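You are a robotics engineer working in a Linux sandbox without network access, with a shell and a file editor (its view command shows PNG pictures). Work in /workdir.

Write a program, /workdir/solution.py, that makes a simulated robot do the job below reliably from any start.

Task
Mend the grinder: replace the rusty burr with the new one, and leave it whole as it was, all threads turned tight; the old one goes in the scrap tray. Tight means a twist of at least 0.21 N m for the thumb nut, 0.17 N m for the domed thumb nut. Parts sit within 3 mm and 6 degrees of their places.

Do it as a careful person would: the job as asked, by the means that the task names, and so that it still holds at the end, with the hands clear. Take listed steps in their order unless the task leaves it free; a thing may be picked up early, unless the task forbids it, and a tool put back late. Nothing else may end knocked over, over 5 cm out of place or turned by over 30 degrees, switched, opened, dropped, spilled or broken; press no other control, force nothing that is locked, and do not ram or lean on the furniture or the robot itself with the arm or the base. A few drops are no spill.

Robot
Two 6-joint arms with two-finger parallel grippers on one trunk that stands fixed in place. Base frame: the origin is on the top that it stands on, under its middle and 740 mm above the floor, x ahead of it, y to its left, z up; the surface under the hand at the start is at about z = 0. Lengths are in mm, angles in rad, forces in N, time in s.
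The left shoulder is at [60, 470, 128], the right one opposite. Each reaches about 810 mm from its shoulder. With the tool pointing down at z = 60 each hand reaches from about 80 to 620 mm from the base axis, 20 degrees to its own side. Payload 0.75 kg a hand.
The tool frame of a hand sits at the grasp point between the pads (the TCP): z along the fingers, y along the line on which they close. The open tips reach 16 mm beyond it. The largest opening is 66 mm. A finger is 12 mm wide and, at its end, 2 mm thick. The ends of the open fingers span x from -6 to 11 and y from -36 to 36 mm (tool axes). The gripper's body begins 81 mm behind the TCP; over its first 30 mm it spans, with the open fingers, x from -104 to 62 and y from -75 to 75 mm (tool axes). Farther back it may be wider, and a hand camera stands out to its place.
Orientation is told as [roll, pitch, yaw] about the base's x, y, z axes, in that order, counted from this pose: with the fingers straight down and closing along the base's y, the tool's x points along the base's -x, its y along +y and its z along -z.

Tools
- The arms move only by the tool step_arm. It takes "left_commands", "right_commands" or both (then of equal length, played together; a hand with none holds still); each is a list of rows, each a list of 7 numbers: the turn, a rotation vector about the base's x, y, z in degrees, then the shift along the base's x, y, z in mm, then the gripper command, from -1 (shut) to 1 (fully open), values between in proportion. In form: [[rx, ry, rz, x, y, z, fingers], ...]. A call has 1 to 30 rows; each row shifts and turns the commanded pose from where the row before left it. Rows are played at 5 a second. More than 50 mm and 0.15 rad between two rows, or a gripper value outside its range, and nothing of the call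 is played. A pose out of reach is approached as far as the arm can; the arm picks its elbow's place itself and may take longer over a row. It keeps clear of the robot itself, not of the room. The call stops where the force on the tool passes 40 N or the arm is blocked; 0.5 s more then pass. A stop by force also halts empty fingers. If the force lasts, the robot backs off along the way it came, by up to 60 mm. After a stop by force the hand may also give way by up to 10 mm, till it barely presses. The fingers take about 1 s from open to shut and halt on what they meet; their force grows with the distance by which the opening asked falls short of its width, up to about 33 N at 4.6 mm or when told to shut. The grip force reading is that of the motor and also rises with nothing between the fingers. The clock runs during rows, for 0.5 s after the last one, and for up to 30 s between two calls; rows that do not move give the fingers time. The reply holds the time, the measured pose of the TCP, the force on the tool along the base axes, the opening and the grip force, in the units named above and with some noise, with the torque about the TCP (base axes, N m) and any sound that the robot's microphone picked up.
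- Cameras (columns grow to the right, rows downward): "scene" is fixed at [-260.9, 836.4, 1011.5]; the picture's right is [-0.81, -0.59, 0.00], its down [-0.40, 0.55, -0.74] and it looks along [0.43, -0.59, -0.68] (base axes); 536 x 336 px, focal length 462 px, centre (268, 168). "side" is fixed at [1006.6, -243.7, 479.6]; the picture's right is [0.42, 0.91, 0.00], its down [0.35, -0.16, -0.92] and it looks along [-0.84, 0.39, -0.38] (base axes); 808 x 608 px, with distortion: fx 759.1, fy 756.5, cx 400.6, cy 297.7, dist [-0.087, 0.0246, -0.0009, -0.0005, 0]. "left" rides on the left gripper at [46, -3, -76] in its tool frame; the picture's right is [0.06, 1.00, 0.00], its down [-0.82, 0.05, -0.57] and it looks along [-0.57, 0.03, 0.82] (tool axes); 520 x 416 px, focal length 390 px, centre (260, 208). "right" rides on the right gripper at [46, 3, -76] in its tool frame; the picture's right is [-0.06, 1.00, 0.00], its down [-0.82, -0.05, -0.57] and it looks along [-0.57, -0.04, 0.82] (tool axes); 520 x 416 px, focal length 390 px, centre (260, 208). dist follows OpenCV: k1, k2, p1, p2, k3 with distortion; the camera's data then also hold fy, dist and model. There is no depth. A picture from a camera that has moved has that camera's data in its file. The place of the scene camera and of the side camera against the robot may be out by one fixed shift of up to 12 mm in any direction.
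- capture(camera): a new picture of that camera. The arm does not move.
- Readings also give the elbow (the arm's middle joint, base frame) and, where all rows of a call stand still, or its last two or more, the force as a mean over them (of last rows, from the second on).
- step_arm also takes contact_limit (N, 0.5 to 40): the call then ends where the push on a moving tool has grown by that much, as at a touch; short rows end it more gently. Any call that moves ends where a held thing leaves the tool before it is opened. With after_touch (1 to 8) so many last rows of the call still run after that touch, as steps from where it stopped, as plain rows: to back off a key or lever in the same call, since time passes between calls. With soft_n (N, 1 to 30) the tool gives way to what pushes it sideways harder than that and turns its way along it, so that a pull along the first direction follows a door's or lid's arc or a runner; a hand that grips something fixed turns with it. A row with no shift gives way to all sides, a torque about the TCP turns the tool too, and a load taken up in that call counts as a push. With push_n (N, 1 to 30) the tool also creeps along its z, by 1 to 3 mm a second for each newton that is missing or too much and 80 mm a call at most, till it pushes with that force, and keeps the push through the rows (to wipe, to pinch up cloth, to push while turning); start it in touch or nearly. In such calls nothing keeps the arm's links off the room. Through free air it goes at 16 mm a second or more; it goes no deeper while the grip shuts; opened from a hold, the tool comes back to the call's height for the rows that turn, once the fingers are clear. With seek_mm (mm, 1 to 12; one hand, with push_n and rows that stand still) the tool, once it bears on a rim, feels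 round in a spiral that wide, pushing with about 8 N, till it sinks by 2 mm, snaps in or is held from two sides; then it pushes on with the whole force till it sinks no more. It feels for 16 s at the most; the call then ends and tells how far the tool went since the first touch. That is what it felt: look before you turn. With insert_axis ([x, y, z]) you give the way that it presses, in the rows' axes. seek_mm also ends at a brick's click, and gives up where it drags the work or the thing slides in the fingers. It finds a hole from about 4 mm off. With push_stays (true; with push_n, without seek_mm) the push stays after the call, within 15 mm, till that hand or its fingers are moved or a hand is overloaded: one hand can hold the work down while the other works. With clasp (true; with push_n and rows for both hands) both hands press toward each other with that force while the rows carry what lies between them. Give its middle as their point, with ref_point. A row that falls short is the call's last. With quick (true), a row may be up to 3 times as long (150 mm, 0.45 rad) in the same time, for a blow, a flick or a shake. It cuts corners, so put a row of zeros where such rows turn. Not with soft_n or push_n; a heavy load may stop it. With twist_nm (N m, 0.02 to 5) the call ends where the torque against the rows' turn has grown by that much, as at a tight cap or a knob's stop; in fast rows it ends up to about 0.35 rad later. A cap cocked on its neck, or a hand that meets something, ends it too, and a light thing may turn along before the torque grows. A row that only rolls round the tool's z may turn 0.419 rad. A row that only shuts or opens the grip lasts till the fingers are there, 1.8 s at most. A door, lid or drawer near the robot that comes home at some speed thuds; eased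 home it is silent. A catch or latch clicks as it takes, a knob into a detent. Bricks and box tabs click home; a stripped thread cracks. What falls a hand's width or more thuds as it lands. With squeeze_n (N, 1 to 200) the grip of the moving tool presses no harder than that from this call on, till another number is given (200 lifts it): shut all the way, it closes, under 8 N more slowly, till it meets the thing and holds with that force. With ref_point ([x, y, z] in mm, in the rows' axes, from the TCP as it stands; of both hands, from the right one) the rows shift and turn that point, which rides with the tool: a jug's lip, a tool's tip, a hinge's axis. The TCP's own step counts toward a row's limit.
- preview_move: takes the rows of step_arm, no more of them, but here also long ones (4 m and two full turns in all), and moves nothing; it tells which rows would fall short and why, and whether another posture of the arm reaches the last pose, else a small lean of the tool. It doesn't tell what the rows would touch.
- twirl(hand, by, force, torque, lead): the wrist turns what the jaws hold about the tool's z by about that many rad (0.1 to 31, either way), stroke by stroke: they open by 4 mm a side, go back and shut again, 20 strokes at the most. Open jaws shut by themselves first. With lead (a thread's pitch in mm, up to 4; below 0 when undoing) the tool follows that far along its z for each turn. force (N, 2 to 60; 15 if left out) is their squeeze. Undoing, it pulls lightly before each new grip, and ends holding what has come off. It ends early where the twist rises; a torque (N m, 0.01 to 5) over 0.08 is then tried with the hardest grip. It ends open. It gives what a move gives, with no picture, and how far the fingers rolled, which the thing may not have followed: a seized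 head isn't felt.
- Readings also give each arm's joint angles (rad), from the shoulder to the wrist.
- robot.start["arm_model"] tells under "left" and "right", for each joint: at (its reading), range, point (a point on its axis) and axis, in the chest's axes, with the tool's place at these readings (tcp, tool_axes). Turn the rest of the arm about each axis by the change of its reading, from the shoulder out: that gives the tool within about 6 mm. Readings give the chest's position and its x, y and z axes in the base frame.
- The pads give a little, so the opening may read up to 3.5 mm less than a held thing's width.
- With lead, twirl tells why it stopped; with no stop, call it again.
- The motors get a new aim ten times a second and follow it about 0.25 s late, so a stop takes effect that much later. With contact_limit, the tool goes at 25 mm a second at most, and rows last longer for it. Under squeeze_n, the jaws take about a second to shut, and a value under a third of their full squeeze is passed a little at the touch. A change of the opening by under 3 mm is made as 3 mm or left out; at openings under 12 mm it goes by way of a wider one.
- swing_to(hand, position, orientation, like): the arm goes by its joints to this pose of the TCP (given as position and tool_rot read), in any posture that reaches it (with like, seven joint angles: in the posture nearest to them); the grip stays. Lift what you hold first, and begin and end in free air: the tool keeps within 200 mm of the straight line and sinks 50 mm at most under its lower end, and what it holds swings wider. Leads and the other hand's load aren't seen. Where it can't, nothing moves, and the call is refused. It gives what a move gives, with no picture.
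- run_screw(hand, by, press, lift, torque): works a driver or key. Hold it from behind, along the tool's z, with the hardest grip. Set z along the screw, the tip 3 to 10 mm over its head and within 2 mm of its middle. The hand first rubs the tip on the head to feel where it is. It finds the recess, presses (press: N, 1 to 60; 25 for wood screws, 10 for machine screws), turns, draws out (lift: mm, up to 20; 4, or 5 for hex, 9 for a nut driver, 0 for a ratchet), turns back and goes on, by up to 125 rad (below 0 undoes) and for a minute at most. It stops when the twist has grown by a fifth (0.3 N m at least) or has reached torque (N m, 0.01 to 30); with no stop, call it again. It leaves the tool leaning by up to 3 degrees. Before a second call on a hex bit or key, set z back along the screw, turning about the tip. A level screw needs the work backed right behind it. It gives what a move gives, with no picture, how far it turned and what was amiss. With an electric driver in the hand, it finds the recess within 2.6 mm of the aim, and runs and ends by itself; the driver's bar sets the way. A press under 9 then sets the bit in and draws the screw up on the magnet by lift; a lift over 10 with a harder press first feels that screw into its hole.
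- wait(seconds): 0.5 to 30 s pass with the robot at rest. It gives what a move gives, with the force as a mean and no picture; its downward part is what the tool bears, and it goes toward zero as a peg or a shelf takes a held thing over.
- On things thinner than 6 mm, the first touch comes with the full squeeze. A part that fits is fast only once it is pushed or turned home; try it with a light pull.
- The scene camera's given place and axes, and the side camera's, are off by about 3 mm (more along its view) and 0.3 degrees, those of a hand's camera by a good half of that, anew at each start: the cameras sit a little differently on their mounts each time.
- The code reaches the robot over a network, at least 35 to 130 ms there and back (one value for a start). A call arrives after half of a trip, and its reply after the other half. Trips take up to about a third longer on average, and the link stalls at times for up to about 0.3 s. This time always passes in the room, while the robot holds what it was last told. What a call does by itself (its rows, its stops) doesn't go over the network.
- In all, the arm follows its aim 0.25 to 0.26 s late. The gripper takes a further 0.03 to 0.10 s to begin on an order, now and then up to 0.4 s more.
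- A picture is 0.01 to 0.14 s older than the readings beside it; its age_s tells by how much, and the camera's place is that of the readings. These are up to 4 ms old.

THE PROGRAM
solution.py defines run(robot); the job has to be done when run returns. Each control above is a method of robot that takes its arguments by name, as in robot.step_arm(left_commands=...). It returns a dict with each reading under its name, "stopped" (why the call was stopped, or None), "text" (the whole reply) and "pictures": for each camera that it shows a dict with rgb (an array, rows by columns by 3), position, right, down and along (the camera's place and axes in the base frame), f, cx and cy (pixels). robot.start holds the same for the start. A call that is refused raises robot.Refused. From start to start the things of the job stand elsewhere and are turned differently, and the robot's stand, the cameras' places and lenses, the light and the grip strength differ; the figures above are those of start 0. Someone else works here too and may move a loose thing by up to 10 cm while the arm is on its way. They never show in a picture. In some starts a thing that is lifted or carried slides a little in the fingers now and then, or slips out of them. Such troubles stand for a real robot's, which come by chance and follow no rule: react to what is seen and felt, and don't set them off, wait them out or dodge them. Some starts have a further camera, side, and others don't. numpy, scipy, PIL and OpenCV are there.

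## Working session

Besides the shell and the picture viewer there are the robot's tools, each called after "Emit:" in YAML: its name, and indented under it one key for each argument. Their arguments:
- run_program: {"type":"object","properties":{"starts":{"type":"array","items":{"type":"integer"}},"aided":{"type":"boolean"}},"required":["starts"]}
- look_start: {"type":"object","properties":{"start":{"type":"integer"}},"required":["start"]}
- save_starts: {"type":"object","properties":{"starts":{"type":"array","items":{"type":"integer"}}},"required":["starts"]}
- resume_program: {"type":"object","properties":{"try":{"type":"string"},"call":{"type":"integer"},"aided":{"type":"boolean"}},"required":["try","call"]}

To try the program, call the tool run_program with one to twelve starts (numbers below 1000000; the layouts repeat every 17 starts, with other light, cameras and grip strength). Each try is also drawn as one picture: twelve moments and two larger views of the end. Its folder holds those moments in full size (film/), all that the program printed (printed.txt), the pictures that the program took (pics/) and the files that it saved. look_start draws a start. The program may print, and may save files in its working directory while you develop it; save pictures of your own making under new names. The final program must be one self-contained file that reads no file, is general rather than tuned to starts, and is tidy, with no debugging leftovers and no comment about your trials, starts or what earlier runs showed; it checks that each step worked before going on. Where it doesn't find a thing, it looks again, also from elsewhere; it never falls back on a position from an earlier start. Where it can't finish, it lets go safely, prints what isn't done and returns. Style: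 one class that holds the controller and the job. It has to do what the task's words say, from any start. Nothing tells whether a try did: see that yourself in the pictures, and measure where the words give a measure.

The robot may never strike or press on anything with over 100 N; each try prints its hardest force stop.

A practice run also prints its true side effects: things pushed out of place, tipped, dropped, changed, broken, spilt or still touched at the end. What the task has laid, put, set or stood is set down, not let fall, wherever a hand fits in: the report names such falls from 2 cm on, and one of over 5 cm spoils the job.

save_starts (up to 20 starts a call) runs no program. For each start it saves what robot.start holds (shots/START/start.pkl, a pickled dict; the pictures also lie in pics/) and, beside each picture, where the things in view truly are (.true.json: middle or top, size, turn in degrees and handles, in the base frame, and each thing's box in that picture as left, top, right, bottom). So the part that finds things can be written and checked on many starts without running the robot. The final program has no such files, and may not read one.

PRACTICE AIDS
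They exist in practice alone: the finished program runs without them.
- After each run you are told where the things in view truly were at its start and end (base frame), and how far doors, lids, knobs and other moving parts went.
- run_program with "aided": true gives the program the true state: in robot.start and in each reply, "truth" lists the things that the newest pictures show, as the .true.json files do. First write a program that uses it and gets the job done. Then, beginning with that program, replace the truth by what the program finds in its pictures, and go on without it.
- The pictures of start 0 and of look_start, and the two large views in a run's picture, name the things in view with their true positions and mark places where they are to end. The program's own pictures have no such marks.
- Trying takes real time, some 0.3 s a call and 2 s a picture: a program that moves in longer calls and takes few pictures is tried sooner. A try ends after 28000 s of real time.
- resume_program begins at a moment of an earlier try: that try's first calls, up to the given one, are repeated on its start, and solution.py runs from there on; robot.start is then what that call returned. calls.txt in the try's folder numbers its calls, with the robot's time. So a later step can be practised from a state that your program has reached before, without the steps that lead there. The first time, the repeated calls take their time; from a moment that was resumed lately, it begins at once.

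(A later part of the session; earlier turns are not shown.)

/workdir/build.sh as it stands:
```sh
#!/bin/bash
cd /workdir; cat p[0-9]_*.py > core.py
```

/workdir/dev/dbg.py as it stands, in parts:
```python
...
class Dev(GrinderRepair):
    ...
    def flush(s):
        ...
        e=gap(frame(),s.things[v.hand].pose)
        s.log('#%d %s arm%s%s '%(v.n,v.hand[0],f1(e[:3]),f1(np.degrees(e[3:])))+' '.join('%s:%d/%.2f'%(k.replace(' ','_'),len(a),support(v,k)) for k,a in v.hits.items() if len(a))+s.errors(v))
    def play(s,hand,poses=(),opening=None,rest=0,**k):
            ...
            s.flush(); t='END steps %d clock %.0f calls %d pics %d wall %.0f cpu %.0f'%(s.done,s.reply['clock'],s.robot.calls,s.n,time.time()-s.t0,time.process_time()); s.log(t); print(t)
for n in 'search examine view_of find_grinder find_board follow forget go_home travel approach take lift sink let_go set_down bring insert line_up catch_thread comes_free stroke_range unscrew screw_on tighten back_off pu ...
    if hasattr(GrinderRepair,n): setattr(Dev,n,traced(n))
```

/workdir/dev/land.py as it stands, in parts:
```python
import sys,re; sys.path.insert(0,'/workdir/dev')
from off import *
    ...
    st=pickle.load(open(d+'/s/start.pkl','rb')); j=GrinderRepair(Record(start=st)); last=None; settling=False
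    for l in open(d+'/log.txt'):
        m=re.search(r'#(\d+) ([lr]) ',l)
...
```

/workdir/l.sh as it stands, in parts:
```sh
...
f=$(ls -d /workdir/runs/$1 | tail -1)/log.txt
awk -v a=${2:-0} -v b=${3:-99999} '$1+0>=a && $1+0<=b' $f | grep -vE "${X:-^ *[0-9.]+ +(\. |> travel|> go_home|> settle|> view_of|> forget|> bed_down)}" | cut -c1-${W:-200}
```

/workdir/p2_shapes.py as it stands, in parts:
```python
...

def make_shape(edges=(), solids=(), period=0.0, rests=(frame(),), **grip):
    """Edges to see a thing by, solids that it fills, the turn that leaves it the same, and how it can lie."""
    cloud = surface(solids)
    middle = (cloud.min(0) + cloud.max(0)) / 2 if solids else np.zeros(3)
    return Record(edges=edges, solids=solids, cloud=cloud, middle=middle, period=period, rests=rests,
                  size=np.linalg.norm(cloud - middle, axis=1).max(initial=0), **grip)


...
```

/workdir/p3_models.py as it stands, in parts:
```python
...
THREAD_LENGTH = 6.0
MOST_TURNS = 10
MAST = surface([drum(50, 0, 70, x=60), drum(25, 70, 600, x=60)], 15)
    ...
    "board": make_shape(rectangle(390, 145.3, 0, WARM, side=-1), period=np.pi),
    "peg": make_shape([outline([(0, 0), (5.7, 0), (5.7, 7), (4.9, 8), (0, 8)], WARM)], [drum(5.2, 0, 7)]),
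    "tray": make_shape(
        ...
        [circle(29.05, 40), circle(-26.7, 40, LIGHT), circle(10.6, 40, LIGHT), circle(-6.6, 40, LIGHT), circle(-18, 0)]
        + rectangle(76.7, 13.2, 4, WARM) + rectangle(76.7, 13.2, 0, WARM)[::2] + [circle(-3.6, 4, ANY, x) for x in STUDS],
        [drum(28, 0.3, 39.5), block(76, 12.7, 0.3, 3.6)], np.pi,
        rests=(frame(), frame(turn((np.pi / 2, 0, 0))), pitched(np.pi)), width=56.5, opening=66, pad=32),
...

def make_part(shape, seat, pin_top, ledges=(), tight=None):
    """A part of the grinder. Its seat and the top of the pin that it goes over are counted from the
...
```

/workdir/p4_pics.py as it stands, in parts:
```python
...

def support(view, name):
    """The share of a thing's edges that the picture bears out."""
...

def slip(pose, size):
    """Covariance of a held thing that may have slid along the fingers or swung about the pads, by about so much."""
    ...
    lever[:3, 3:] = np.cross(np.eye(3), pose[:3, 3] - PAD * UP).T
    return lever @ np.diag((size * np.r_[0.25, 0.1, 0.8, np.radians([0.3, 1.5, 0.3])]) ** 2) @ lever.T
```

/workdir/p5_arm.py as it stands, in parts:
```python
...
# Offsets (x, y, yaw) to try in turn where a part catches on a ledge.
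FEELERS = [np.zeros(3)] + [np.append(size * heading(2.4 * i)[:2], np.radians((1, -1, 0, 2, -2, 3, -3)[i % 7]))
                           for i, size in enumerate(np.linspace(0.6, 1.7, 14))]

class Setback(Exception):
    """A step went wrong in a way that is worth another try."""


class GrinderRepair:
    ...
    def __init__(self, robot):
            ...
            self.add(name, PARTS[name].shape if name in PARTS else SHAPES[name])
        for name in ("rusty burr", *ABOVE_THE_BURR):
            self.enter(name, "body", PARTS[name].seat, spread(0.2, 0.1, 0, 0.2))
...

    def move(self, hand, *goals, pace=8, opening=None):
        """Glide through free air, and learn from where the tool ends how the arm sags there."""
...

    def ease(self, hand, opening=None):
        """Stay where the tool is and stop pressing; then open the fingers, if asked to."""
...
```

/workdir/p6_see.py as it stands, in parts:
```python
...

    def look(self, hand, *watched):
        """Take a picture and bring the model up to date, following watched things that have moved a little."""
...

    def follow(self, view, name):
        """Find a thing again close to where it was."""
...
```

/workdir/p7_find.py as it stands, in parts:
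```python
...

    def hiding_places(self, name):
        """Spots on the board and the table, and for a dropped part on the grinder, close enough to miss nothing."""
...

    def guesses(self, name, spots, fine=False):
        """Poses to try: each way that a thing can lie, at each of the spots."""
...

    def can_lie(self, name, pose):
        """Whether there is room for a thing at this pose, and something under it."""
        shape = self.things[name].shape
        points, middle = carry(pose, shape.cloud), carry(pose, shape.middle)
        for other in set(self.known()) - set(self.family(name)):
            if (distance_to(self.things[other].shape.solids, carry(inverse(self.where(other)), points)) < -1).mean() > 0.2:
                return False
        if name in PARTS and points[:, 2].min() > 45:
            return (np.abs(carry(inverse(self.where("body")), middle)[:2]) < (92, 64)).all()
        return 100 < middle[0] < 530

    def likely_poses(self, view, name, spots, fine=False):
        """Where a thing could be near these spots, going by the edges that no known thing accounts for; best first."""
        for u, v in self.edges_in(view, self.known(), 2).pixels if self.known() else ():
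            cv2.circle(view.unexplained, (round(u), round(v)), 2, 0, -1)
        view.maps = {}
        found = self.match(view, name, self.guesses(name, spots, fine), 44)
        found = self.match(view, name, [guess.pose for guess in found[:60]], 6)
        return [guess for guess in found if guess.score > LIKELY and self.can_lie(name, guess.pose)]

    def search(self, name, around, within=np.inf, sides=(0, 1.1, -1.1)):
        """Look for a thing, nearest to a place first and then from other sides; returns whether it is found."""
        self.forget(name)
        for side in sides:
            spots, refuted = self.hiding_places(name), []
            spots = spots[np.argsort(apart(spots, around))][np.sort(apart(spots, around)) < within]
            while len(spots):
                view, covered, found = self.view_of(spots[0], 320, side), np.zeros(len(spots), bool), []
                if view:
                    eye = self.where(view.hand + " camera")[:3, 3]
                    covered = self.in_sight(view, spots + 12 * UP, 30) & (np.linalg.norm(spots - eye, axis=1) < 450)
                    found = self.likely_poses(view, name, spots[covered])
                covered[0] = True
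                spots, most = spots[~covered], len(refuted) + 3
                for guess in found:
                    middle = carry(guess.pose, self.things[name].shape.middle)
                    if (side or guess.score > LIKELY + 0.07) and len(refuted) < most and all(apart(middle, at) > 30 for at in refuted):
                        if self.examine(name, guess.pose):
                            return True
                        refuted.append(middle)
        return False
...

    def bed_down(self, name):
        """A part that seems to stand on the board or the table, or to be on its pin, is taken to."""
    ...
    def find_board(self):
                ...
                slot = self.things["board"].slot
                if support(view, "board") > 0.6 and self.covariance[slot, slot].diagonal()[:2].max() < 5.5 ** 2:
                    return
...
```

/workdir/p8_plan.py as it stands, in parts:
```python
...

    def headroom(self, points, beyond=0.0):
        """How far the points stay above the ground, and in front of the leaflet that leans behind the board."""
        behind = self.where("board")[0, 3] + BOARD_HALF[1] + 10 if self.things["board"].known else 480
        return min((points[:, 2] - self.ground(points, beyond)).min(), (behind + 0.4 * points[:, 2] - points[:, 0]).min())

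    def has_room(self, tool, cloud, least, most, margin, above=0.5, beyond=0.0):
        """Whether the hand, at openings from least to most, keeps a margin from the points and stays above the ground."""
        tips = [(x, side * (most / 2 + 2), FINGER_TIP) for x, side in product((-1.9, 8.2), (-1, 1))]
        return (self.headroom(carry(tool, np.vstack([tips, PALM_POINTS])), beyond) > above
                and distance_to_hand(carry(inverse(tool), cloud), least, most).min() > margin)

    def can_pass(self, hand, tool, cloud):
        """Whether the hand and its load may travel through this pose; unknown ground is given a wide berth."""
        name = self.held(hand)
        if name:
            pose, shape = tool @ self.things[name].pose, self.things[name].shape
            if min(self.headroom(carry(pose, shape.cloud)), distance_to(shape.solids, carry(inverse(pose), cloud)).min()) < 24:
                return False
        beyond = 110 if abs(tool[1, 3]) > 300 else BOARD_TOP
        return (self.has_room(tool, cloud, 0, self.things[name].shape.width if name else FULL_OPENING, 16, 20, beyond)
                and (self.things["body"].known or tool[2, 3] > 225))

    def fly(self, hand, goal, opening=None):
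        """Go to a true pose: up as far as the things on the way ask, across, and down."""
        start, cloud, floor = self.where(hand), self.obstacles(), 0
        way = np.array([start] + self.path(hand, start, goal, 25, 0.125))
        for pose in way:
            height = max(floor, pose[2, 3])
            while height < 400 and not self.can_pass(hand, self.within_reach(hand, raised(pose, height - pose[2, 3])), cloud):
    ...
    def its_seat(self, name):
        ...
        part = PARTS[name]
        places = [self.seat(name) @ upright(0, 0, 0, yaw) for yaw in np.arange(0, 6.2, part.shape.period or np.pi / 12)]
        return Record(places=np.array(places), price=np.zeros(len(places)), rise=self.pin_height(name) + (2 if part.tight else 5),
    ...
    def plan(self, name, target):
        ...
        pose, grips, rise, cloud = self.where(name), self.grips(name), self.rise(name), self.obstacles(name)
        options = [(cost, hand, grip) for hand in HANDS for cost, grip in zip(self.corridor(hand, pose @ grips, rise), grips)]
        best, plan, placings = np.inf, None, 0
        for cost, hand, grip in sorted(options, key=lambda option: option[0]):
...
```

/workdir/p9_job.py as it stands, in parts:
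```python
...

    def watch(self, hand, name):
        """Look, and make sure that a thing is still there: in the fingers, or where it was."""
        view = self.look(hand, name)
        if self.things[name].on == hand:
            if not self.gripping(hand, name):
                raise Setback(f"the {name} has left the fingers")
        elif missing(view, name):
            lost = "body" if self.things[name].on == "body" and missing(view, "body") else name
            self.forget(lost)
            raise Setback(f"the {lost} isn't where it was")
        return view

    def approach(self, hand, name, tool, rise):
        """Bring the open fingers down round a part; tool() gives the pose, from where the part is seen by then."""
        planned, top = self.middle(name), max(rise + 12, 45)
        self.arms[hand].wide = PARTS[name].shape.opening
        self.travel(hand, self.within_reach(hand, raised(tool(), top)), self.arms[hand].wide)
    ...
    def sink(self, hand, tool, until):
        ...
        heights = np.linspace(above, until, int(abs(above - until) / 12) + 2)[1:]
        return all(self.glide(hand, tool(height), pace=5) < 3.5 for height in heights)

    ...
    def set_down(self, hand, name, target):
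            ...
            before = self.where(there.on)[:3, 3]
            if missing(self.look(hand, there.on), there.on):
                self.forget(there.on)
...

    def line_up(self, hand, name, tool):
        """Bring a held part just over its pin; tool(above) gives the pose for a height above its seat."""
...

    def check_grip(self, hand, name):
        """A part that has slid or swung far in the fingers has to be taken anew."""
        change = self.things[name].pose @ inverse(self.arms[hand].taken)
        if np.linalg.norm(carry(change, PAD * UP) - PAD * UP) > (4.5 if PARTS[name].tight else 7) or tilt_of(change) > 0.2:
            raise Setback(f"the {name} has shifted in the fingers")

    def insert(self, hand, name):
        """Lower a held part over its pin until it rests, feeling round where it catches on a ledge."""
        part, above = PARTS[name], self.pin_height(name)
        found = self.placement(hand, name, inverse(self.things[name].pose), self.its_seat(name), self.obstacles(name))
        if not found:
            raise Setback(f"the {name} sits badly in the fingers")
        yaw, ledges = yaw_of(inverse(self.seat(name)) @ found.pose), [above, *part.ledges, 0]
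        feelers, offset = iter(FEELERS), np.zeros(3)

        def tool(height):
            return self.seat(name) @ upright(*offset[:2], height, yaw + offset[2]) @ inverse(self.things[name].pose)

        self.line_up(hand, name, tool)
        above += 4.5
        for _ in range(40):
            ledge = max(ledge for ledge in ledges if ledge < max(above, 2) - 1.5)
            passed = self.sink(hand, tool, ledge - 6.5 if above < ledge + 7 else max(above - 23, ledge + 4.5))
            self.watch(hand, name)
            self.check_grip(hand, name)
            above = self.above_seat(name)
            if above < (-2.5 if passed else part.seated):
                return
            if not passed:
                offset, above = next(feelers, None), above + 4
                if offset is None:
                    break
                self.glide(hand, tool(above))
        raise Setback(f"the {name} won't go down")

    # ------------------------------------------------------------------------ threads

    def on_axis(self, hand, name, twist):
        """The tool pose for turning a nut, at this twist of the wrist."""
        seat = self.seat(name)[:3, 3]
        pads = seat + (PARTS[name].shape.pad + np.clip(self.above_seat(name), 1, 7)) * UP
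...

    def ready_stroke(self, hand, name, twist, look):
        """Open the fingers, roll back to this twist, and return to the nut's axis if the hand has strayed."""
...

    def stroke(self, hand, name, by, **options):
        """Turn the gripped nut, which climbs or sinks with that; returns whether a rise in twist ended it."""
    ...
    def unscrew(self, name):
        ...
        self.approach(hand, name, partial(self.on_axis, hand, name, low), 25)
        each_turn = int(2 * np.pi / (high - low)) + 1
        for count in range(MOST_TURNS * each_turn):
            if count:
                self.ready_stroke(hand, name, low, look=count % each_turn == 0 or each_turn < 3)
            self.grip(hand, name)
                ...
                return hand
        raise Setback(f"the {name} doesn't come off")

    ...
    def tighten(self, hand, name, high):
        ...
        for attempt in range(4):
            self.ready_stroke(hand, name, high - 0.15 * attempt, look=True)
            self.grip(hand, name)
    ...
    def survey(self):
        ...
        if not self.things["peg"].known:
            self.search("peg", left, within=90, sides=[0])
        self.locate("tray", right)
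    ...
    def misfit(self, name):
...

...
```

```bash
cd /workdir && cat dev/ed.py && cat > /tmp/e1.py <<'E'
import sys; sys.path.insert(0,'/workdir/dev')
from ed import *
# ---- models
sub('p3_models.py','''        + rectangle(76.7, 13.2, 4, WARM) + rectangle(76.7, 13.2, 0, WARM)[::2] + [circle(-3.6, 4, ANY, x) for x in STUDS],
        [drum(28, 0.3, 39.5),''','''        + [line((11.5 * end, y, 38.8), (25.5 * end, y, 38.8), (0, y / 2, 0), LIGHT) for end, y in product((-1, 1), (-2, 2))]
        + rectangle(76.7, 13.2, 4, WARM) + rectangle(76.7, 13.2, 0, WARM)[::2] + [circle(-3.6, 4, ANY, x) for x in STUDS],
        [drum(28, 0.3, 38.5),''')
sub('p3_models.py','MOST_TURNS = 10','MOST_TURNS = 12')
between('p3_models.py','def make_part(','ABOVE_THE_BURR','''def make_part(shape, seat, pin_top, ledges=(), tight=None, ahead=0.0):
    """A part of the grinder. Its seat and the top of the pin that it goes over are counted from the middle
    of the lid, the ledges on which it can catch from its seat. A nut is tight at the given twist, and
    a part that its nut will drag round is put on so many degrees ahead."""
    return Record(shape=SHAPES[shape], seat=frame(place=seat), pin_top=pin_top, ledges=ledges, tight=tight,
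                  ahead=np.radians(ahead), seated=min([3.2, *(0.65 * ledge for ledge in ledges)]))


PARTS = {
    "rusty burr": make_part("burr", (0, 0, 0), 83),
    "new burr": make_part("burr", (0, 0, 0), 83, (75, 64)),
    "ring": make_part("ring", (0, 0, 0), 83, (3,)),
    "hopper": make_part("hopper", (0, 0, 20), 83, (23, 11)),
    "first nut": make_part("nut", (STUDS[0], 0, 24), 31, tight=0.21),
    "second nut": make_part("nut", (STUDS[1], 0, 24), 31, tight=0.21),
    "crank": make_part("crank", (0, 0, 64), 83, (11,), ahead=2.5),
    "domed nut": make_part("cap", (0, 0, 76), 83, tight=0.17),
}
''')
# ---- pictures
between('p4_pics.py','def support(','def slip(','''def support(views, names):
    """The share of these things' edges that the pictures bear out, and how many points that rests on."""
    hits = np.concatenate([view.hits.get(name, ()) for view, name in product(views, names)])
    return hits.sum() / (len(hits) + 4), len(hits)


''')
sub('p4_pics.py','np.radians([0.3, 1.5, 0.3])','np.radians([0.3, 1.5, 0.9])')
# ---- arm
between('p5_arm.py','FEELERS =','\n\nclass Setback','''FEELERS = [size * np.append(heading(2.4 * i)[:2], 0.03 * np.sin(1.9 * i)) for i, size in enumerate(np.linspace(0, 1.7, 16))]
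''')
between('p5_arm.py','    def move(','    def ease(','''    def learn_sag(self, hand, goal, share):
        self.arms[hand].sag += share * gap(goal, self.where(hand)).reshape(2, 3) @ self.arm_axes(hand, goal[:3, 3])

    def move(self, hand, *goals, pace=8, opening=None):
        """Glide through free air, and learn from where the tool ends how the arm sags there."""
        arm, far = self.arms[hand], max(np.linalg.norm(gap(self.where(hand), goal)[:3]) for goal in goals) > 50
        if self.glide(hand, *goals, pace=pace, opening=opening) > 8 and not far and self.reply[hand + "_force"][2] > 9:
            raise Setback("the hand has met something")
        arm.landings = 1 if far else min(arm.landings + 1, 3)
        self.learn_sag(hand, goals[-1], 1 / arm.landings)

    def land(self, hand, goal):
        """Glide a short way down; returns False if something holds the tool up."""
        lag = self.glide(hand, goal, pace=5)
        if lag < 4.5:
            self.learn_sag(hand, goal, 0.4)
        return lag < 3.5

    def is_at(self, hand, goal, level, height):
        miss = gap(self.where(hand), goal)
        return np.hypot(*miss[:2]) < level and abs(miss[2]) < height and np.hypot(*miss[3:5]) < 0.01 + 0.01 * level

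    def settle(self, hand, goal):
        """Bring the tool exactly to a true pose close by; with each try a little less exactly will do."""
        height = 1.5 if self.posture(hand, goal).stretch < 580 else 2.5
        for slack in np.linspace(1, 2, 12):
            if self.is_at(hand, goal, slack, height * slack):
                return
            self.move(hand, goal)
        raise Setback("the hand doesn't come to rest where it should")

''')
# ---- seeing
between('p6_see.py','    def look(','    def follow(','''    def missing(self, view, name, least=0.4):
        """Whether a thing, with all that is on it, should be plain to see in the picture, and isn't."""
        share, count = support([view], self.family(name))
        return count >= (60 if name == "body" else 30) and share < least

    def look(self, hand, *watched):
        """Take a picture and bring the model up to date, following watched things that have moved a little."""
        view, names = self.photograph(hand), self.known()
        if not names:
            return view
        before, covariance, slot = self.poses(), self.covariance, self.things[hand].slot
        if covariance[slot, slot][3, 3] > np.radians(1.2) ** 2:
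            self.fit(view, names, self.first_guess(view, names, 56), widest=8)
            return view
        self.fit(view, names)
        strayed = [name for name in dict.fromkeys(("body", self.held(hand), *watched))
                   if name in names and self.things[name].on != "body"
                   and self.missing(view, name, 0.7 if name == self.held(hand) else 0.55)]
        if strayed:
            self.correct(before, np.zeros(len(covariance)))
            self.covariance = covariance
            for name in strayed:
                self.follow(view, name)
            self.fit(view, names)
        return view

''')
# ---- planning
between('p8_plan.py','    def headroom(','    def fly(','''    def headroom(self, points, beyond=0.0):
        return (points[:, 2] - self.ground(points, beyond)).min()

    def before_leaflet(self, points):
        """How far the points stay in front of the leaflet that leans behind the board."""
        foot = self.where("board")[0, 3] + BOARD_HALF[1] + 20 if self.things["board"].known else 490
        return (foot + 0.4 * points[:, 2] - points[:, 0]).min()

    def has_room(self, tool, cloud, least, most, margin, above=0.5, beyond=0.0):
        """Whether the hand, at openings from least to most, keeps a margin from the points and stays above the ground."""
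        tips = [(x, side * (most / 2 + 2), FINGER_TIP) for x, side in product((-1.9, 8.2), (-1, 1))]
        corners = carry(tool, np.vstack([tips, PALM_POINTS]))
        return (self.headroom(corners, beyond) > above and self.before_leaflet(corners) > margin
                and distance_to_hand(carry(inverse(tool), cloud), least, most).min() > margin)

    def can_pass(self, hand, tool, cloud):
        """Whether the hand and its load may travel through this pose; unknown ground is given a wide berth."""
        name = self.held(hand)
        if name:
            pose, shape = tool @ self.things[name].pose, self.things[name].shape
            points, others = carry(pose, shape.cloud), carry(inverse(pose), cloud)
            if min(self.headroom(points), self.before_leaflet(points), distance_to(shape.solids, others).min()) < 24:
                return False
        beyond = 110 if abs(tool[1, 3]) > 300 else BOARD_TOP
        return (self.has_room(tool, cloud, 0, self.things[name].shape.width if name else FULL_OPENING, 16, 20, beyond)
                and (self.things["body"].known or tool[2, 3] > 225))

''')
sub('p8_plan.py','''        options = [(cost, hand, grip) for hand in HANDS for cost, grip in zip(self.corridor(hand, pose @ grips, rise), grips)]
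''','''        # The camera sees best how a long part is turned where the fingers close along its x.
        blind = 4 * np.abs(grips[:, 1, 1]) * bool(PARTS[name].shape.period)
        options = [(cost, hand, grip) for hand in HANDS for cost, grip in zip(self.corridor(hand, pose @ grips, rise) + blind, grips)]
''')
sub('p8_plan.py','''        places = [self.seat(name) @ upright(0, 0, 0, yaw) for yaw in np.arange(0, 6.2, part.shape.period or np.pi / 12)]''',
'''        places = [self.seat(name) @ upright(0, 0, 0, yaw) for yaw in np.arange(part.ahead, 6.2, part.shape.period or np.pi / 12)]''')
# ---- job
between('p9_job.py','    def watch(','    def approach(','''    def watch(self, hand, name):
        """Look, and make sure that a part is still there: in the fingers, or where it was."""
        view, on, lost = self.look(hand, name), self.things[name].on, None
        if on == hand:
            if not self.gripping(hand, name):
                raise Setback(f"the {name} has left the fingers")
        elif on == "body" and self.missing(view, on):
            lost = on
        elif self.missing(view, name, 0.4 if on != "body" else 0.25 * (name in self.handled)):
            lost = name
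        if lost:
            self.forget(lost)
            raise Setback(f"the {lost} isn't where it was")
        return view

''')
sub('p9_job.py','return all(self.glide(hand, tool(height), pace=5) < 3.5 for height in heights)','return all(self.land(hand, tool(height)) for height in heights)')
sub('p9_job.py','if missing(self.look(hand, there.on), there.on):','if self.missing(self.look(hand, there.on), there.on):')
between('p9_job.py','    def line_up(','    # ------------------------------------------------------------------------ threads','''    def check_grip(self, hand, name):
        """Look at a held part; if it has slid or swung far in the fingers, it has to be taken anew."""
        view = self.watch(hand, name)
        change = self.things[name].pose @ inverse(self.arms[hand].taken)
        if np.linalg.norm(carry(change, PAD * UP) - PAD * UP) > (4.5 if PARTS[name].tight else 7) or tilt_of(change) > 0.25:
            raise Setback(f"the {name} has shifted in the fingers")
        return view

    def hover(self, hand, name, tool, height):
        """Bring a held part exactly over its seat; tool(height) gives the pose for a height above that."""
        for _ in range(4):
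            self.move(hand, self.within_reach(hand, tool(height)))
            self.check_grip(hand, name)
            if self.is_at(hand, self.within_reach(hand, tool(height)), 0.9, 3):
                return

    def line_up(self, hand, name, tool):
        """Bring a held part just over its pin."""
        top, planned = self.pin_height(name), self.seat(name)[:3, 3]
        if not self.is_at(hand, tool(top + 10), 5, 12):
            self.travel(hand, self.within_reach(hand, tool(top + 22)))
        for height in (top + 12, top + 6):
            if self.missing(self.check_grip(hand, name), "body") or apart(self.seat(name)[:3, 3], planned) > 12:
                self.forget("body")
                raise Setback("the grinder has been moved")
            (self.move if height > top + 6 else lambda *_: None)(hand, self.within_reach(hand, tool(height)))
        self.hover(hand, name, tool, top + 4.5)

    def insert(self, hand, name):
        """Lower a held part over its pin until it rests, feeling round where it catches on a ledge."""
        part = PARTS[name]
        found = self.placement(hand, name, inverse(self.things[name].pose), self.its_seat(name), self.obstacles(name))
        if not found:
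            raise Setback(f"the {name} sits badly in the fingers")
        yaw, offset = yaw_of(inverse(self.seat(name)) @ found.pose), FEELERS[0]
        feelers = {ledge: iter(FEELERS) for ledge in (self.pin_height(name), *part.ledges, 0)}

        def tool(height):
            return self.seat(name) @ upright(*offset[:2], height, yaw + offset[2]) @ inverse(self.things[name].pose)

        self.line_up(hand, name, tool)
        while offset is not None:
            before = self.above_seat(name)
            ledge = next((ledge for ledge in feelers if ledge < before + min(1.5, ledge / 3)), 0)
            self.land(hand, tool(max(before - 12, ledge - 6)))
            self.check_grip(hand, name)
            above = self.above_seat(name)
            if above < -4 or before - 1.5 < above < part.seated:
                return
            if above > before - 1.5:
                offset = next(feelers[ledge], None)
                if offset is not None:
                    self.hover(hand, name, tool, above + 4)
        raise Setback(f"the {name} won't go down")

''')
sub('p9_job.py','''        for height in (top + 12, top + 6):
            if self.missing(self.check_grip(hand, name), "body") or apart(self.seat(name)[:3, 3], planned) > 12:
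                self.forget("body")
                raise Setback("the grinder has been moved")
            (self.move if height > top + 6 else lambda *_: None)(hand, self.within_reach(hand, tool(height)))
''','''        if self.missing(self.check_grip(hand, name), "body") or apart(self.seat(name)[:3, 3], planned) > 12:
            self.forget("body")
            raise Setback("the grinder has been moved")
        self.move(hand, self.within_reach(hand, tool(top + 12)))
        self.check_grip(hand, name)
''')
between('p9_job.py','    def ready_stroke(','    def stroke(','''    def ready_stroke(self, hand, name, twist):
        """Open the fingers, roll back to this twist, and return to the nut's axis; a stroke may drag the grinder."""
        self.roll(hand, twist - self.twist(hand, name), PARTS[name].shape.opening)
        self.doubt("body", spread(1.2, 0, 0, 0.8))
        self.watch(hand, name)
        if not self.is_at(hand, self.on_axis(hand, name, twist), 1.3, 3):
            self.settle(hand, self.on_axis(hand, name, twist))

''')
between('p9_job.py','        each_turn = int(2 * np.pi / (high - low)) + 1\n        for count in range(MOST_TURNS * each_turn):\n            if count:','        raise Setback(f"the {name} doesn\'t come off")','''        next_pull = (THREAD_LENGTH + 0.1 - (self.above_seat(name) if name in self.handled else 0)) / THREAD_PITCH
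        for turns in np.arange(high - low, 2 * np.pi * MOST_TURNS, high - low) / (2 * np.pi):
            self.grip(hand, name)
            self.stroke(hand, name, high - low)
            if turns > next_pull:
                pose, next_pull = inverse(self.where(hand)) @ self.where(name), turns + 0.4
                if self.comes_free(hand):
                    self.hold(hand, name, pose)
                    self.watch(hand, name)
                    return hand
                self.doubt("body", spread(1.5, 0, 0, 1))
            self.ready_stroke(hand, name, low)
''')
sub('p9_job.py','''        each_turn = int(2 * np.pi / (high - low)) + 1
        for count in range(MOST_TURNS * each_turn):
            self.ready_stroke(hand, name, high, look=count % each_turn == 0 or each_turn < 3)
''','''        for _ in range(int(2 * np.pi * MOST_TURNS / (high - low))):
            self.ready_stroke(hand, name, high)
''')
sub('p9_job.py','self.ready_stroke(hand, name, high - 0.15 * attempt, look=True)','self.ready_stroke(hand, name, high - 0.15 * attempt)')
sub('p9_job.py','or miss[2] > 3.2 or','or miss[2] > PARTS[name].seated + 0.3 or')
sub('p9_job.py','            if missing(view, name):\n                self.forget(name)\n        self.scrap','            if self.missing(view, name):\n                self.forget(name)\n        self.scrap')
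sub('p7_find.py','if support(view, "board") > 0.6','if support([view], ["board"])[0] > 0.6')
sub('dev/dbg.py',"len(a),support(v,k))","len(a),support([v],[k])[0])")
E
python3 /tmp/e1.py && grep -n "missing(" p*.py
```

```text
def sub(f,a,b,n=1):
    f='/workdir/'+f; s=open(f).read(); assert s.count(a)>=1,(f,a); assert n==0 or s.count(a)==1,('many',f,a); open(f,'w').write(s.replace(a,b))
def between(f,a,b,new):
    f='/workdir/'+f; s=open(f).read(); i=s.index(a); k=s.index(b,i+1) if b else len(s); open(f,'w').write(s[:i]+new+s[k:])
p6_see.py:185:    def missing(self, view, name, least=0.4):
p6_see.py:202:                   and self.missing(view, name, 0.7 if name == self.held(hand) else 0.55)]
p9_job.py:12:        elif on == "body" and self.missing(view, on):
p9_job.py:14:        elif self.missing(view, name, 0.4 if on != "body" else 0.25 * (name in self.handled)):
p9_job.py:105:            if self.missing(self.look(hand, there.on), there.on):
p9_job.py:162:        if self.missing(self.check_grip(hand, name), "body") or apart(self.seat(name)[:3, 3], planned) > 12:
p9_job.py:405:            if self.missing(view, name):
```

```bash
cd /workdir && ./build.sh && cat > /tmp/c.py <<'E'
import sys,re; sys.path.insert(0,'/workdir/dev')
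from off import *
for s in (0,1,3,4,6,9,11,13,14):
    run='017_start%d'%s; L=open(folder(run)+'/log.txt').read()
    a=int(re.search(r'#(\d+)',L[L.index('==== step 7'):]).group(1))
    j,v=restore(run,a); n='rusty burr'; j.handled.add(n); j.look; names=j.known(); j.fit(v,names); sup=support([v],[n])
    j.forget(n); seat=j.seat(n)[:3,3]
    for u,w in j.edges_in(v,j.known(),2).pixels: cv2.circle(v.unexplained,(round(u),round(w)),2,0,-1)
    v.maps={}
    r=[j.match(v,n,[raised(j.seat(n),h)],6) for h in (0,20,64)]
    print(s,a,'%.2f/%d'%sup,['%.2f'%x[0].score if x else None for x in r])
E
python3 /tmp/c.py
```

```text
0 93 0.86/78 ['0.45', '0.15', '0.04']
1 95 0.00/1 [None, '0.08', '0.06']
3 101 0.00/0 [None, '0.04', '0.05']
4 99 0.34/6 [None, '0.06', '0.04']
6 96 0.00/0 [None, None, '0.08']
9 93 0.87/80 ['0.48', '0.21', '0.03']
11 94 0.85/80 ['0.46', '0.22', '0.04']
13 91 0.82/71 ['0.49', '0.19', '0.04']
14 93 0.60/45 ['0.30', '0.15', '0.04']
```

```bash
cd /workdir && cat > /tmp/e2.py <<'E'
import sys; sys.path.insert(0,'/workdir/dev')
from ed import *
between('p7_find.py','    def hiding_places(','    def guesses(','''    def pin_places(self, name):
        """Where a part can come to rest on its pin."""
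        heights = (0, THREAD_LENGTH) if PARTS[name].tight else (0, *PARTS[name].ledges)
        return self.seat(name)[:3, 3] + np.outer(heights, UP)

    def hiding_places(self, name):
        """Spots on the board and the table, and for a dropped part on the grinder, close enough to miss nothing."""
        spots = np.array(list(product(np.arange(140, 501, 60), np.arange(-420, 541, 60), [LID_TOP])))
        if name != "body":
            spots[:, 2] = self.ground(spots)
        if name in self.handled:
            tops = [(x, y, 0) for x, y in product((-60, 0, 60), (-30, 30))] + [(0, 0, 20), (0, 0, 58)] + [(x, 0, 24) for x in STUDS]
            spots = np.vstack([self.pin_places(name), carry(self.where("body"), tops), spots])
        return spots

    def footholds(self, name, eye, middle):
        """Where a thing could stand that is seen in the direction of a place, at whatever distance."""
        levels = np.array([LID_TOP if name == "body" else self.ground(middle)])
        if name not in self.handled:
            return np.array([[*middle[:2], *levels]])
        levels, half = np.append(levels, LID_TOP + np.array([0, 22, 58])), self.things[name].shape.middle[2]
        spots = eye + np.outer((levels + half - eye[2]) / (middle[2] - eye[2]), middle - eye) - half * UP
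        on_grinder = (np.abs(carry(inverse(self.where("body")), spots)[:, :2]) < (100, 70)).all(1)
        pins = self.pin_places(name)
        return np.vstack([spots[:1], spots[1:][on_grinder[1:]], pins[apart(pins, middle) < 40]])

''')
between('p7_find.py','    def can_lie(','    def bed_down(','''    def can_lie(self, name, pose):
        """Whether there is room for a thing at this pose, and something under it."""
        shape = self.things[name].shape
        points, middle = carry(pose, shape.cloud), carry(pose, shape.middle)
        others = set(self.known()) - set(self.family(name))
        depths = [distance_to(self.things[other].shape.solids, carry(inverse(self.where(other)), points)) for other in others]
        if any((depth < -1.5).mean() > 0.2 for depth in depths):
            return False
        if name in PARTS and self.headroom(points) > 25:
            return any(depth.min() < 6 for depth in depths)
        return middle[0] > 100 and self.before_leaflet(points) > -15 and (name not in PARTS or self.headroom(points) > -14)

    def likely_poses(self, view, name, spots, fine=False):
        """Where a thing could be near these spots, going by the edges that no known thing accounts for; best first."""
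        for u, v in self.edges_in(view, self.known(), 2).pixels if self.known() else ():
            cv2.circle(view.unexplained, (round(u), round(v)), 2, 0, -1)
        view.maps = {}
        found = self.match(view, name, self.guesses(name, spots, fine), 44)
        found = self.match(view, name, [guess.pose for guess in found[:60]], 6)
        return [guess for guess in found if guess.score > LIKELY and self.can_lie(name, guess.pose)]

    def search(self, name, around, within=np.inf, rounds=3):
        """Look for a thing, nearest to a place first; returns whether it is found.

        Each further round looks from another side and is content with less.
        """
        pinned, shape = name in self.handled and self.on_pin(name), self.things[name].shape
        self.forget(name)
        for side, promise, proof in ((0, 0.27, 0.66), (1.1, LIKELY, 0.6), (-1.1, LIKELY, 0.52))[:rounds]:
            if pinned and self.examine(name, around, proof - (0.1 if PARTS[name].tight else 0.3)):
                return True
            spots, refuted = self.hiding_places(name), []
            spots = spots[np.argsort(apart(spots, around))][np.sort(apart(spots, around)) < within]
            while len(spots):
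                view, covered, found = self.view_of(spots[0], 320, side), np.zeros(len(spots), bool), []
                if view:
                    eye = self.where(view.hand + " camera")[:3, 3]
                    covered = self.in_sight(view, spots + 12 * UP, 30) & (np.linalg.norm(spots - eye, axis=1) < 450)
                    found = self.likely_poses(view, name, spots[covered])
                covered[0] = True
                spots, most = spots[~covered], len(refuted) + 3
                for middle in [carry(guess.pose, shape.middle) for guess in found if guess.score > promise]:
                    if len(refuted) < most and all(apart(middle, at) > 30 for at in refuted):
                        if self.examine(name, middle, proof if name in self.handled else 0.55):
                            return True
                        refuted.append(middle)
        return False

    def examine(self, name, middle, proof):
        """Look at a place closely from three sides; if that share of a thing's edges shows, it is known from then on."""
        distance = 160 + self.things[name].shape.size
        view, found = self.view_of(middle, distance), []
        if view:
            found = self.likely_poses(view, name, self.footholds(name, self.where(view.hand + " camera")[:3, 3], middle), fine=True)
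        if not found:
            return False
        self.enter(name, None, found[0].pose, spread(4, 5, 9, 6) if name in PARTS else spread(4, 0, 0, 4))
        for member in self.family(name):
            self.things[member].known = True
        self.fit(view, self.family(name), widest=6)
        views = [view] + [self.view_of(self.middle(name), distance, side) for side in (0.9, -0.9)]
        if support(filter(None, views), self.family(name))[0] < proof or not self.can_lie(name, self.where(name)):
            self.forget(name)
            return False
        if name in PARTS:
            self.bed_down(name)
        return True

''')
sub('p9_job.py','self.search("peg", left, within=90, sides=[0])','self.search("peg", left, within=90, rounds=1)')
E
python3 /tmp/e2.py && ./build.sh && grep -h "> examine\|< examine\|> search\|< search" runs/017_start{0,1,2,3,4,5,6,9}/log.txt | awk '$1<200' | sed -E 's/^ *[0-9.]+ +//; s/\[.*//' | tr '\n' ' ' | sed 's/> search/\n/g' | sort | uniq -c | cut -c1-200
```

```text
      1 
      8 (body, (330,0)) > examine(body,  < examine = True < search = True 
      8 (new burr,  > examine(new burr,  < examine = True < search = True 
      1 (peg,  > examine(peg,  < examine = False < search = False 
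      7 (peg,  > examine(peg,  < examine = True < search = True 
      8 (tray,  > examine(tray,  < examine = True < search = True 
```

```bash
cd /workdir && for s in 0 1 2 3 4 5 6 9 11 13 14 15; do echo -n "$s: "; awk '/> search\(peg/{f=1} f&&/match peg|< search|#/{print} /< search/{if(f)exit}' runs/017_start$s/log.txt | grep -oE "peg:[0-9]+/[0-9.]+|search = [A-Za-z]+|reach 6 [0-9.]+s: [0-9.]+\[[^]]*\]" | sed -E 's/reach 6 [0-9.]+s://' | tr '\n' ' '; grep -m1 -oE "examine\(new burr, \[[^]]*\]" runs/017_start$s/log.txt; done
```

```text
0:  0.57[259.6 253.4 15.8]  0.59[258.9 255.2 16.1] peg:26/0.68 peg:26/0.72 search = True examine(new burr, [251.5 348.6 12.0]
1:  0.53[269.0 272.7 15.8]  0.55[268.7 275.0 16.1] peg:26/0.58 peg:26/0.54 search = True examine(new burr, [213.6 162.4 12.0]
2:  0.55[253.7 250.0 15.8]  0.58[253.0 249.3 16.1] peg:21/0.60 peg:21/0.68 search = True examine(new burr, [277.0 278.2 12.0]
3:  0.55[250.5 241.3 15.8]  0.57[249.9 243.1 16.1] peg:26/0.37 peg:26/0.57 search = False examine(new burr, [278.3 226.1 12.0]
4:  0.52[246.0 260.6 15.8]  0.56[246.0 261.8 16.1] peg:26/0.81 peg:26/0.79 search = True examine(new burr, [240.3 309.5 12.0]
5:  0.55[270.1 221.7 15.8]  0.57[269.2 225.0 16.1] peg:26/0.63 peg:26/0.57 search = True examine(new burr, [166.4 252.6 -0.0]
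6:  0.54[250.9 292.9 15.8]  0.56[250.7 294.4 16.1] peg:20/0.49 peg:20/0.58 search = True examine(new burr, [174.3 315.4 -0.0]
9:  0.54[262.2 261.9 15.8]  0.54[262.6 266.1 16.1] peg:26/0.67 peg:26/0.63 search = True examine(new burr, [194.0 317.9 12.0]
11:  0.55[268.9 269.8 15.8]  0.56[269.3 266.2 16.1] peg:26/0.36 peg:26/0.42 search = False examine(new burr, [185.5 285.0 12.0]
13:  0.57[259.8 195.6 15.8]  0.56[259.8 195.6 16.1] peg:20/0.40 peg:21/0.52 search = False examine(new burr, [215.4 256.9 12.0]
14:  0.54[252.4 251.5 15.8]  0.59[251.7 254.5 16.1] peg:26/0.62 peg:26/0.66 search = True examine(new burr, [279.3 341.0 12.0]
15:  0.56[244.2 202.8 15.8]  0.58[245.0 204.5 16.1] peg:26/0.53 peg:26/0.63 search = True examine(new burr, [205.8 154.4 12.0]
```

```bash
cd /workdir && cat > /tmp/e3.py <<'E'
import sys; sys.path.insert(0,'/workdir/dev')
from ed import *
sub('p2_shapes.py','''def make_shape(edges=(), solids=(), period=0.0, rests=(frame(),), **grip):
    """Edges to see a thing by, solids that it fills, the turn that leaves it the same, and how it can lie."""''','''def make_shape(edges=(), solids=(), period=0.0, rests=(frame(),), proof=0.55, **grip):
    """Edges to see a thing by, solids that it fills, the turn that leaves it the same, how it can lie,
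    and the share of its edges that has to show before it counts as found."""''')
sub('p2_shapes.py','period=period, rests=rests,','period=period, rests=rests, proof=proof,')
sub('p3_models.py','[drum(5.2, 0, 7)]),','[drum(5.2, 0, 7)], proof=0.35),')
sub('p7_find.py','''        for side, promise, proof in ((0, 0.27, 0.66), (1.1, LIKELY, 0.6), (-1.1, LIKELY, 0.52))[:rounds]:
''','''        for side, promise, stricter in ((0, 0.27, 0.11), (1.1, LIKELY, 0.05), (-1.1, LIKELY, -0.03))[:rounds]:
            proof = shape.proof + stricter * (name in self.handled)
''')
sub('p7_find.py','self.examine(name, middle, proof if name in self.handled else 0.55)','self.examine(name, middle, proof)')
sub('dev/dbg.py',"'search examine view_of","'search examine hover view_of")
E
python3 /tmp/e3.py && ./build.sh && cat > dev/driver_full.py <<'E'
import sys; sys.path.insert(0,'/workdir/dev')
from dbg import *
DROPS=(6,9,11,13)
class Dropper(Dev):
    dropped=-1; chance=0.6
    def play(s,hand,poses=(),opening=None,rest=0,**k):
        name=s.held(hand)
        if name and s.dropped<s.done and len(poses)>13 and np.linalg.norm(poses[-1][:3,3]-s.arms[hand].aim[:3,3])>80:
            s.dropped=s.done
            if s.rng.random()<s.chance:
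                Dev.play(s,hand,poses[:s.rng.integers(1,len(poses)-7)])
                s.log('DROP %s at %s'%(name,f1(s.middle(name))))
                Dev.play(s,hand,opening=min(PARTS[name].shape.width+6,66),rest=1); Dev.play(s,hand,opening=0,rest=2)
                s.log('!! SETBACK dropped'); e=Setback('dropped'); e.told=1; raise e
        return Dev.play(s,hand,poses,opening,rest,**k)
def run(robot):
    n=int(os.getcwd().split('start')[-1])
    Dev.limit=2700; Dev.most_setbacks=5
    if n in DROPS:
        Dev.most_setbacks=30; Dropper.rng=np.random.default_rng(n); Dropper(robot).go()
    else: Dev(robot).go()
E
cp dev/driver_full.py solution.py; (timeout 550 python3 dev/fake.py 0 1 3 & timeout 550 python3 dev/fake.py 2 10 15; wait) 2>&1 | tail -30
```

```text
--- 2
The grinder is mended.
END steps 18 clock 1428 calls 582 pics 0 wall 15 cpu 15
looks 252 hits 4 ik 0
--- 10
The grinder is mended.
END steps 18 clock 1504 calls 574 pics 0 wall 18 cpu 33
looks 246 hits 4 ik 0
--- 15
The grinder is mended.
END steps 18 clock 1501 calls 572 pics 0 wall 18 cpu 50
looks 244 hits 2 ik 0
--- 0
The grinder is mended.
END steps 18 clock 1455 calls 556 pics 0 wall 16 cpu 17
looks 239 hits 25 ik 0
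--- 1
The grinder is mended.
END steps 18 clock 1595 calls 641 pics 0 wall 23 cpu 39
looks 279 hits 38 ik 0
--- 3
The grinder is mended.
END steps 18 clock 1534 calls 606 pics 0 wall 17 cpu 56
looks 265 hits 34 ik 0
```

```bash
cd /workdir && for n in 0 1 3; do grep HIT /tmp/fake/$n/log.txt | awk '{print ($3=="load")? "load " $4 : $3}' | sort -n | uniq -c | sort -k2 -n | head -4 | tr '\n' ' '; echo; done; grep -E "plan (hopper|crank)" /tmp/fake/{0,1,2}/log.txt | cut -c1-100; cat > /tmp/c.py <<'E'
import sys,re; sys.path.insert(0,'/workdir/dev')
from off import *
# the search code and the new hopper model on saved pictures
j,v=restore('017_start14',147); j.fit(v,j.known()); print('hopper',support([v],['hopper']))
L=open(folder('017_start14')+'/log.txt').read()
a=int(re.search(r'#(\d+)',L[L.index('==== step 11'):]).group(1))
j,v=restore('017_start14',a); n='first nut'; j.handled.add(n); m=j.middle(n); print(m); j.forget(n)
eye=j.where(v.hand+' camera')[:3,3]; f=j.footholds(n,eye,m); print(f); t=time.time()
r=j.likely_poses(v,n,f,True); print(time.time()-t,[(round(g.score,2),f1(g.pose[:3,3]),round(np.degrees(tilt_of(g.pose)))) for g in r[:3]]); print(len(j.hiding_places(n)))
a=int(re.search(r'#(\d+)',L[L.index('==== step 15'):]).group(1))
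for n in ('domed nut','crank','first nut'):
    j,v=restore('017_start14',a); j.handled.add(n); m=j.middle(n); j.forget(n)
    eye=j.where(v.hand+' camera')[:3,3]; f=j.footholds(n,eye,m); t=time.time()
    r=j.likely_poses(v,n,f,True); print(n,f1(m),len(f),'%.0fs'%(time.time()-t),[(round(g.score,2),f1(g.pose[:3,3]),round(np.degrees(tilt_of(g.pose)))) for g in r[:3]])
E
python3 /tmp/c.py
```

```text
      2 -1.9       2 -1.6       2 -0.8       8 -0.7 
      2 -1.8       5 -1.6       1 -1.5       2 -1.4 
      2 -1.9       2 -1.7       1 -1.4       1 -1.3 
/tmp/fake/0/log.txt: 131.6  plan crank 0.1s: right yaw -1 lean 0
/tmp/fake/0/log.txt: 450.6  plan hopper 0.2s: left yaw -16 lean 15
/tmp/fake/0/log.txt: 803.7  plan hopper 1.0s: left yaw -75 lean 10
/tmp/fake/0/log.txt:1224.0  plan crank 0.1s: right yaw 90 lean 0
/tmp/fake/1/log.txt: 159.7  plan crank 0.1s: left yaw 8 lean 15
/tmp/fake/1/log.txt: 489.6  plan hopper 0.2s: left yaw -7 lean 15
/tmp/fake/1/log.txt: 830.0  plan hopper 1.4s: left yaw -45 lean 15
/tmp/fake/1/log.txt:1265.6  plan crank 0.2s: left yaw -60 lean 15
/tmp/fake/2/log.txt: 137.0  plan crank 0.1s: left yaw -43 lean 0
/tmp/fake/2/log.txt: 457.5  plan hopper 0.0s: left yaw -43 lean 0
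/tmp/fake/2/log.txt: 774.4  plan hopper 0.0s: left yaw -0 lean 0
/tmp/fake/2/log.txt:1195.3  plan crank 0.0s: left yaw -60 lean 0
hopper (np.float64(0.8083036383627203), 548)
[215.02  90.33  20.31]
[[215.04  90.38  12.  ]]
0.7012982368469238 [(np.float32(0.63), '[215.0 90.4 12.0]', 0), (np.float32(0.59), '[214.4 87.4 15.4]', 15), (np.float32(0.58), '[215.3 87.2 15.4]', 15)]
131
domed nut [334.1 42.5 176.4] 6 2s [(np.float32(0.39), '[346.4 40.4 148.0]', 0), (np.float32(0.39), '[347.7 41.9 153.9]', 30), (np.float32(0.38), '[338.9 40.7 153.9]', 30)]
crank [311.9 68.1 172.9] 6 6s [(np.float32(0.46), '[334.8 42.2 148.0]', 0), (np.float32(0.39), '[337.9 44.2 148.0]', 0), (np.float32(0.32), '[334.0 121.3 100.6]', 90)]
first nut [377.9 89.1 122.8] 6 1s [(np.float32(0.54), '[384.6 92.2 118.7]', 30), (np.float32(0.54), '[382.8 89.4 115.4]', 15), (np.float32(0.53), '[376.4 92.7 117.4]', 15)]
```

```bash
cd /workdir && cat > /tmp/c.py <<'E'
import sys,re; sys.path.insert(0,'/workdir/dev')
from off import *
for run in ('017_start14','017_start6'):
  L=open(folder(run)+'/log.txt').read()
  a=int(re.search(r'#(\d+)',L[L.index('==== step 15'):]).group(1))
  for n in ('domed nut','first nut','second nut'):
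    j,v=restore(run,a); j.handled.add(n); m=j.middle(n); j.forget(n)
    eye=j.where(v.hand+' camera')[:3,3]; f=j.footholds(n,eye,m)
    r=j.likely_poses(v,n,f,True); print(n,f1(j.where(n)[:3,3]),len(r),'true score %.2f'%j.match(v,n,[j.seat(n)],6)[0].score,j.can_lie(n,j.seat(n)))
    P,C=j.poses(),j.covariance.copy(); o=[]
    for g in r[:10]:
        j.correct(P,np.zeros(len(C))); j.covariance=C.copy()
        j.enter(n,None,g.pose,spread(4,5,9,6)); j.fit(v,[n],widest=6); w=j.where(n)
        o.append('%.2f z%.0f t%.0f>%.2f z%.0f t%.0f'%(g.score,g.pose[2,3],np.degrees(tilt_of(g.pose)),support([v],[n])[0],w[2,3],np.degrees(tilt_of(w))))
    print('   ',' | '.join(o))
E
python3 /tmp/c.py
```

```text
domed nut [334.1 42.5 166.0] 59 true score 0.37 True
    0.39 z148 t0>0.77 z149 t2 | 0.39 z154 t30>0.87 z155 t33 | 0.38 z154 t30>0.79 z154 t31 | 0.38 z154 t30>0.82 z154 t32 | 0.37 z172 t0>0.86 z170 t3 | 0.37 z169 t160>0.65 z169 t160 | 0.37 z151 t15>0.83 z151 t15 | 0.37 z172 t30>0.89 z169 t29 | 0.37 z151 t15>0.79 z153 t15 | 0.37 z157 t50>0.70 z159 t47
first nut [377.9 89.1 114.3] 59 true score 0.48 True
    0.54 z119 t30>0.79 z118 t31 | 0.54 z115 t15>0.93 z113 t6 | 0.53 z117 t15>0.89 z115 t5 | 0.53 z115 t15>0.90 z114 t4 | 0.52 z115 t15>0.92 z114 t4 | 0.52 z121 t30>0.79 z119 t31 | 0.52 z115 t15>0.92 z113 t4 | 0.52 z117 t15>0.92 z114 t4 | 0.52 z117 t15>0.93 z114 t5 | 0.51 z115 t15>0.93 z114 t5
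second nut [290.7 -4.0 114.5] 60 true score 0.55 True
    0.61 z117 t15>0.88 z116 t8 | 0.60 z115 t15>0.92 z115 t11 | 0.59 z117 t15>0.92 z116 t7 | 0.59 z115 t15>0.92 z115 t11 | 0.59 z123 t15>0.75 z122 t9 | 0.58 z123 t15>0.94 z117 t7 | 0.58 z117 t15>0.93 z116 t7 | 0.57 z115 t15>0.89 z116 t9 | 0.57 z115 t15>0.94 z115 t13 | 0.57 z115 t15>0.92 z115 t14
domed nut [337.8 161.5 166.1] 58 true score 0.44 True
    0.48 z154 t30>0.83 z153 t33 | 0.47 z154 t30>0.82 z153 t28 | 0.46 z157 t50>0.81 z157 t49 | 0.45 z154 t30>0.81 z154 t31 | 0.44 z154 t30>0.87 z154 t26 | 0.44 z154 t30>0.88 z154 t29 | 0.44 z172 t0>0.88 z171 t5 | 0.43 z166 t0>0.84 z169 t5 | 0.43 z154 t30>0.84 z154 t29 | 0.43 z157 t50>0.80 z155 t50
first nut [385.3 204.3 114.0] 60 true score 0.51 True
    0.54 z115 t15>0.93 z113 t5 | 0.54 z115 t15>0.93 z113 t5 | 0.54 z117 t15>0.86 z115 t7 | 0.54 z117 t15>0.85 z116 t8 | 0.54 z117 t15>0.86 z116 t6 | 0.53 z115 t15>0.86 z115 t7 | 0.53 z123 t15>0.86 z119 t6 | 0.53 z117 t15>0.92 z114 t5 | 0.52 z123 t15>0.84 z118 t7 | 0.52 z115 t15>0.90 z113 t9
second nut [290.8 118.7 114.6] 60 true score 0.58 True
    0.59 z123 t15>0.88 z119 t14 | 0.59 z123 t15>0.87 z121 t13 | 0.59 z123 t15>0.92 z119 t15 | 0.59 z123 t15>0.89 z121 t11 | 0.59 z117 t15>0.88 z117 t12 | 0.59 z112 t0>0.90 z114 t3 | 0.59 z115 t15>0.88 z115 t13 | 0.59 z117 t15>0.89 z116 t14 | 0.59 z115 t15>0.92 z115 t15 | 0.59 z115 t15>0.90 z115 t15
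```

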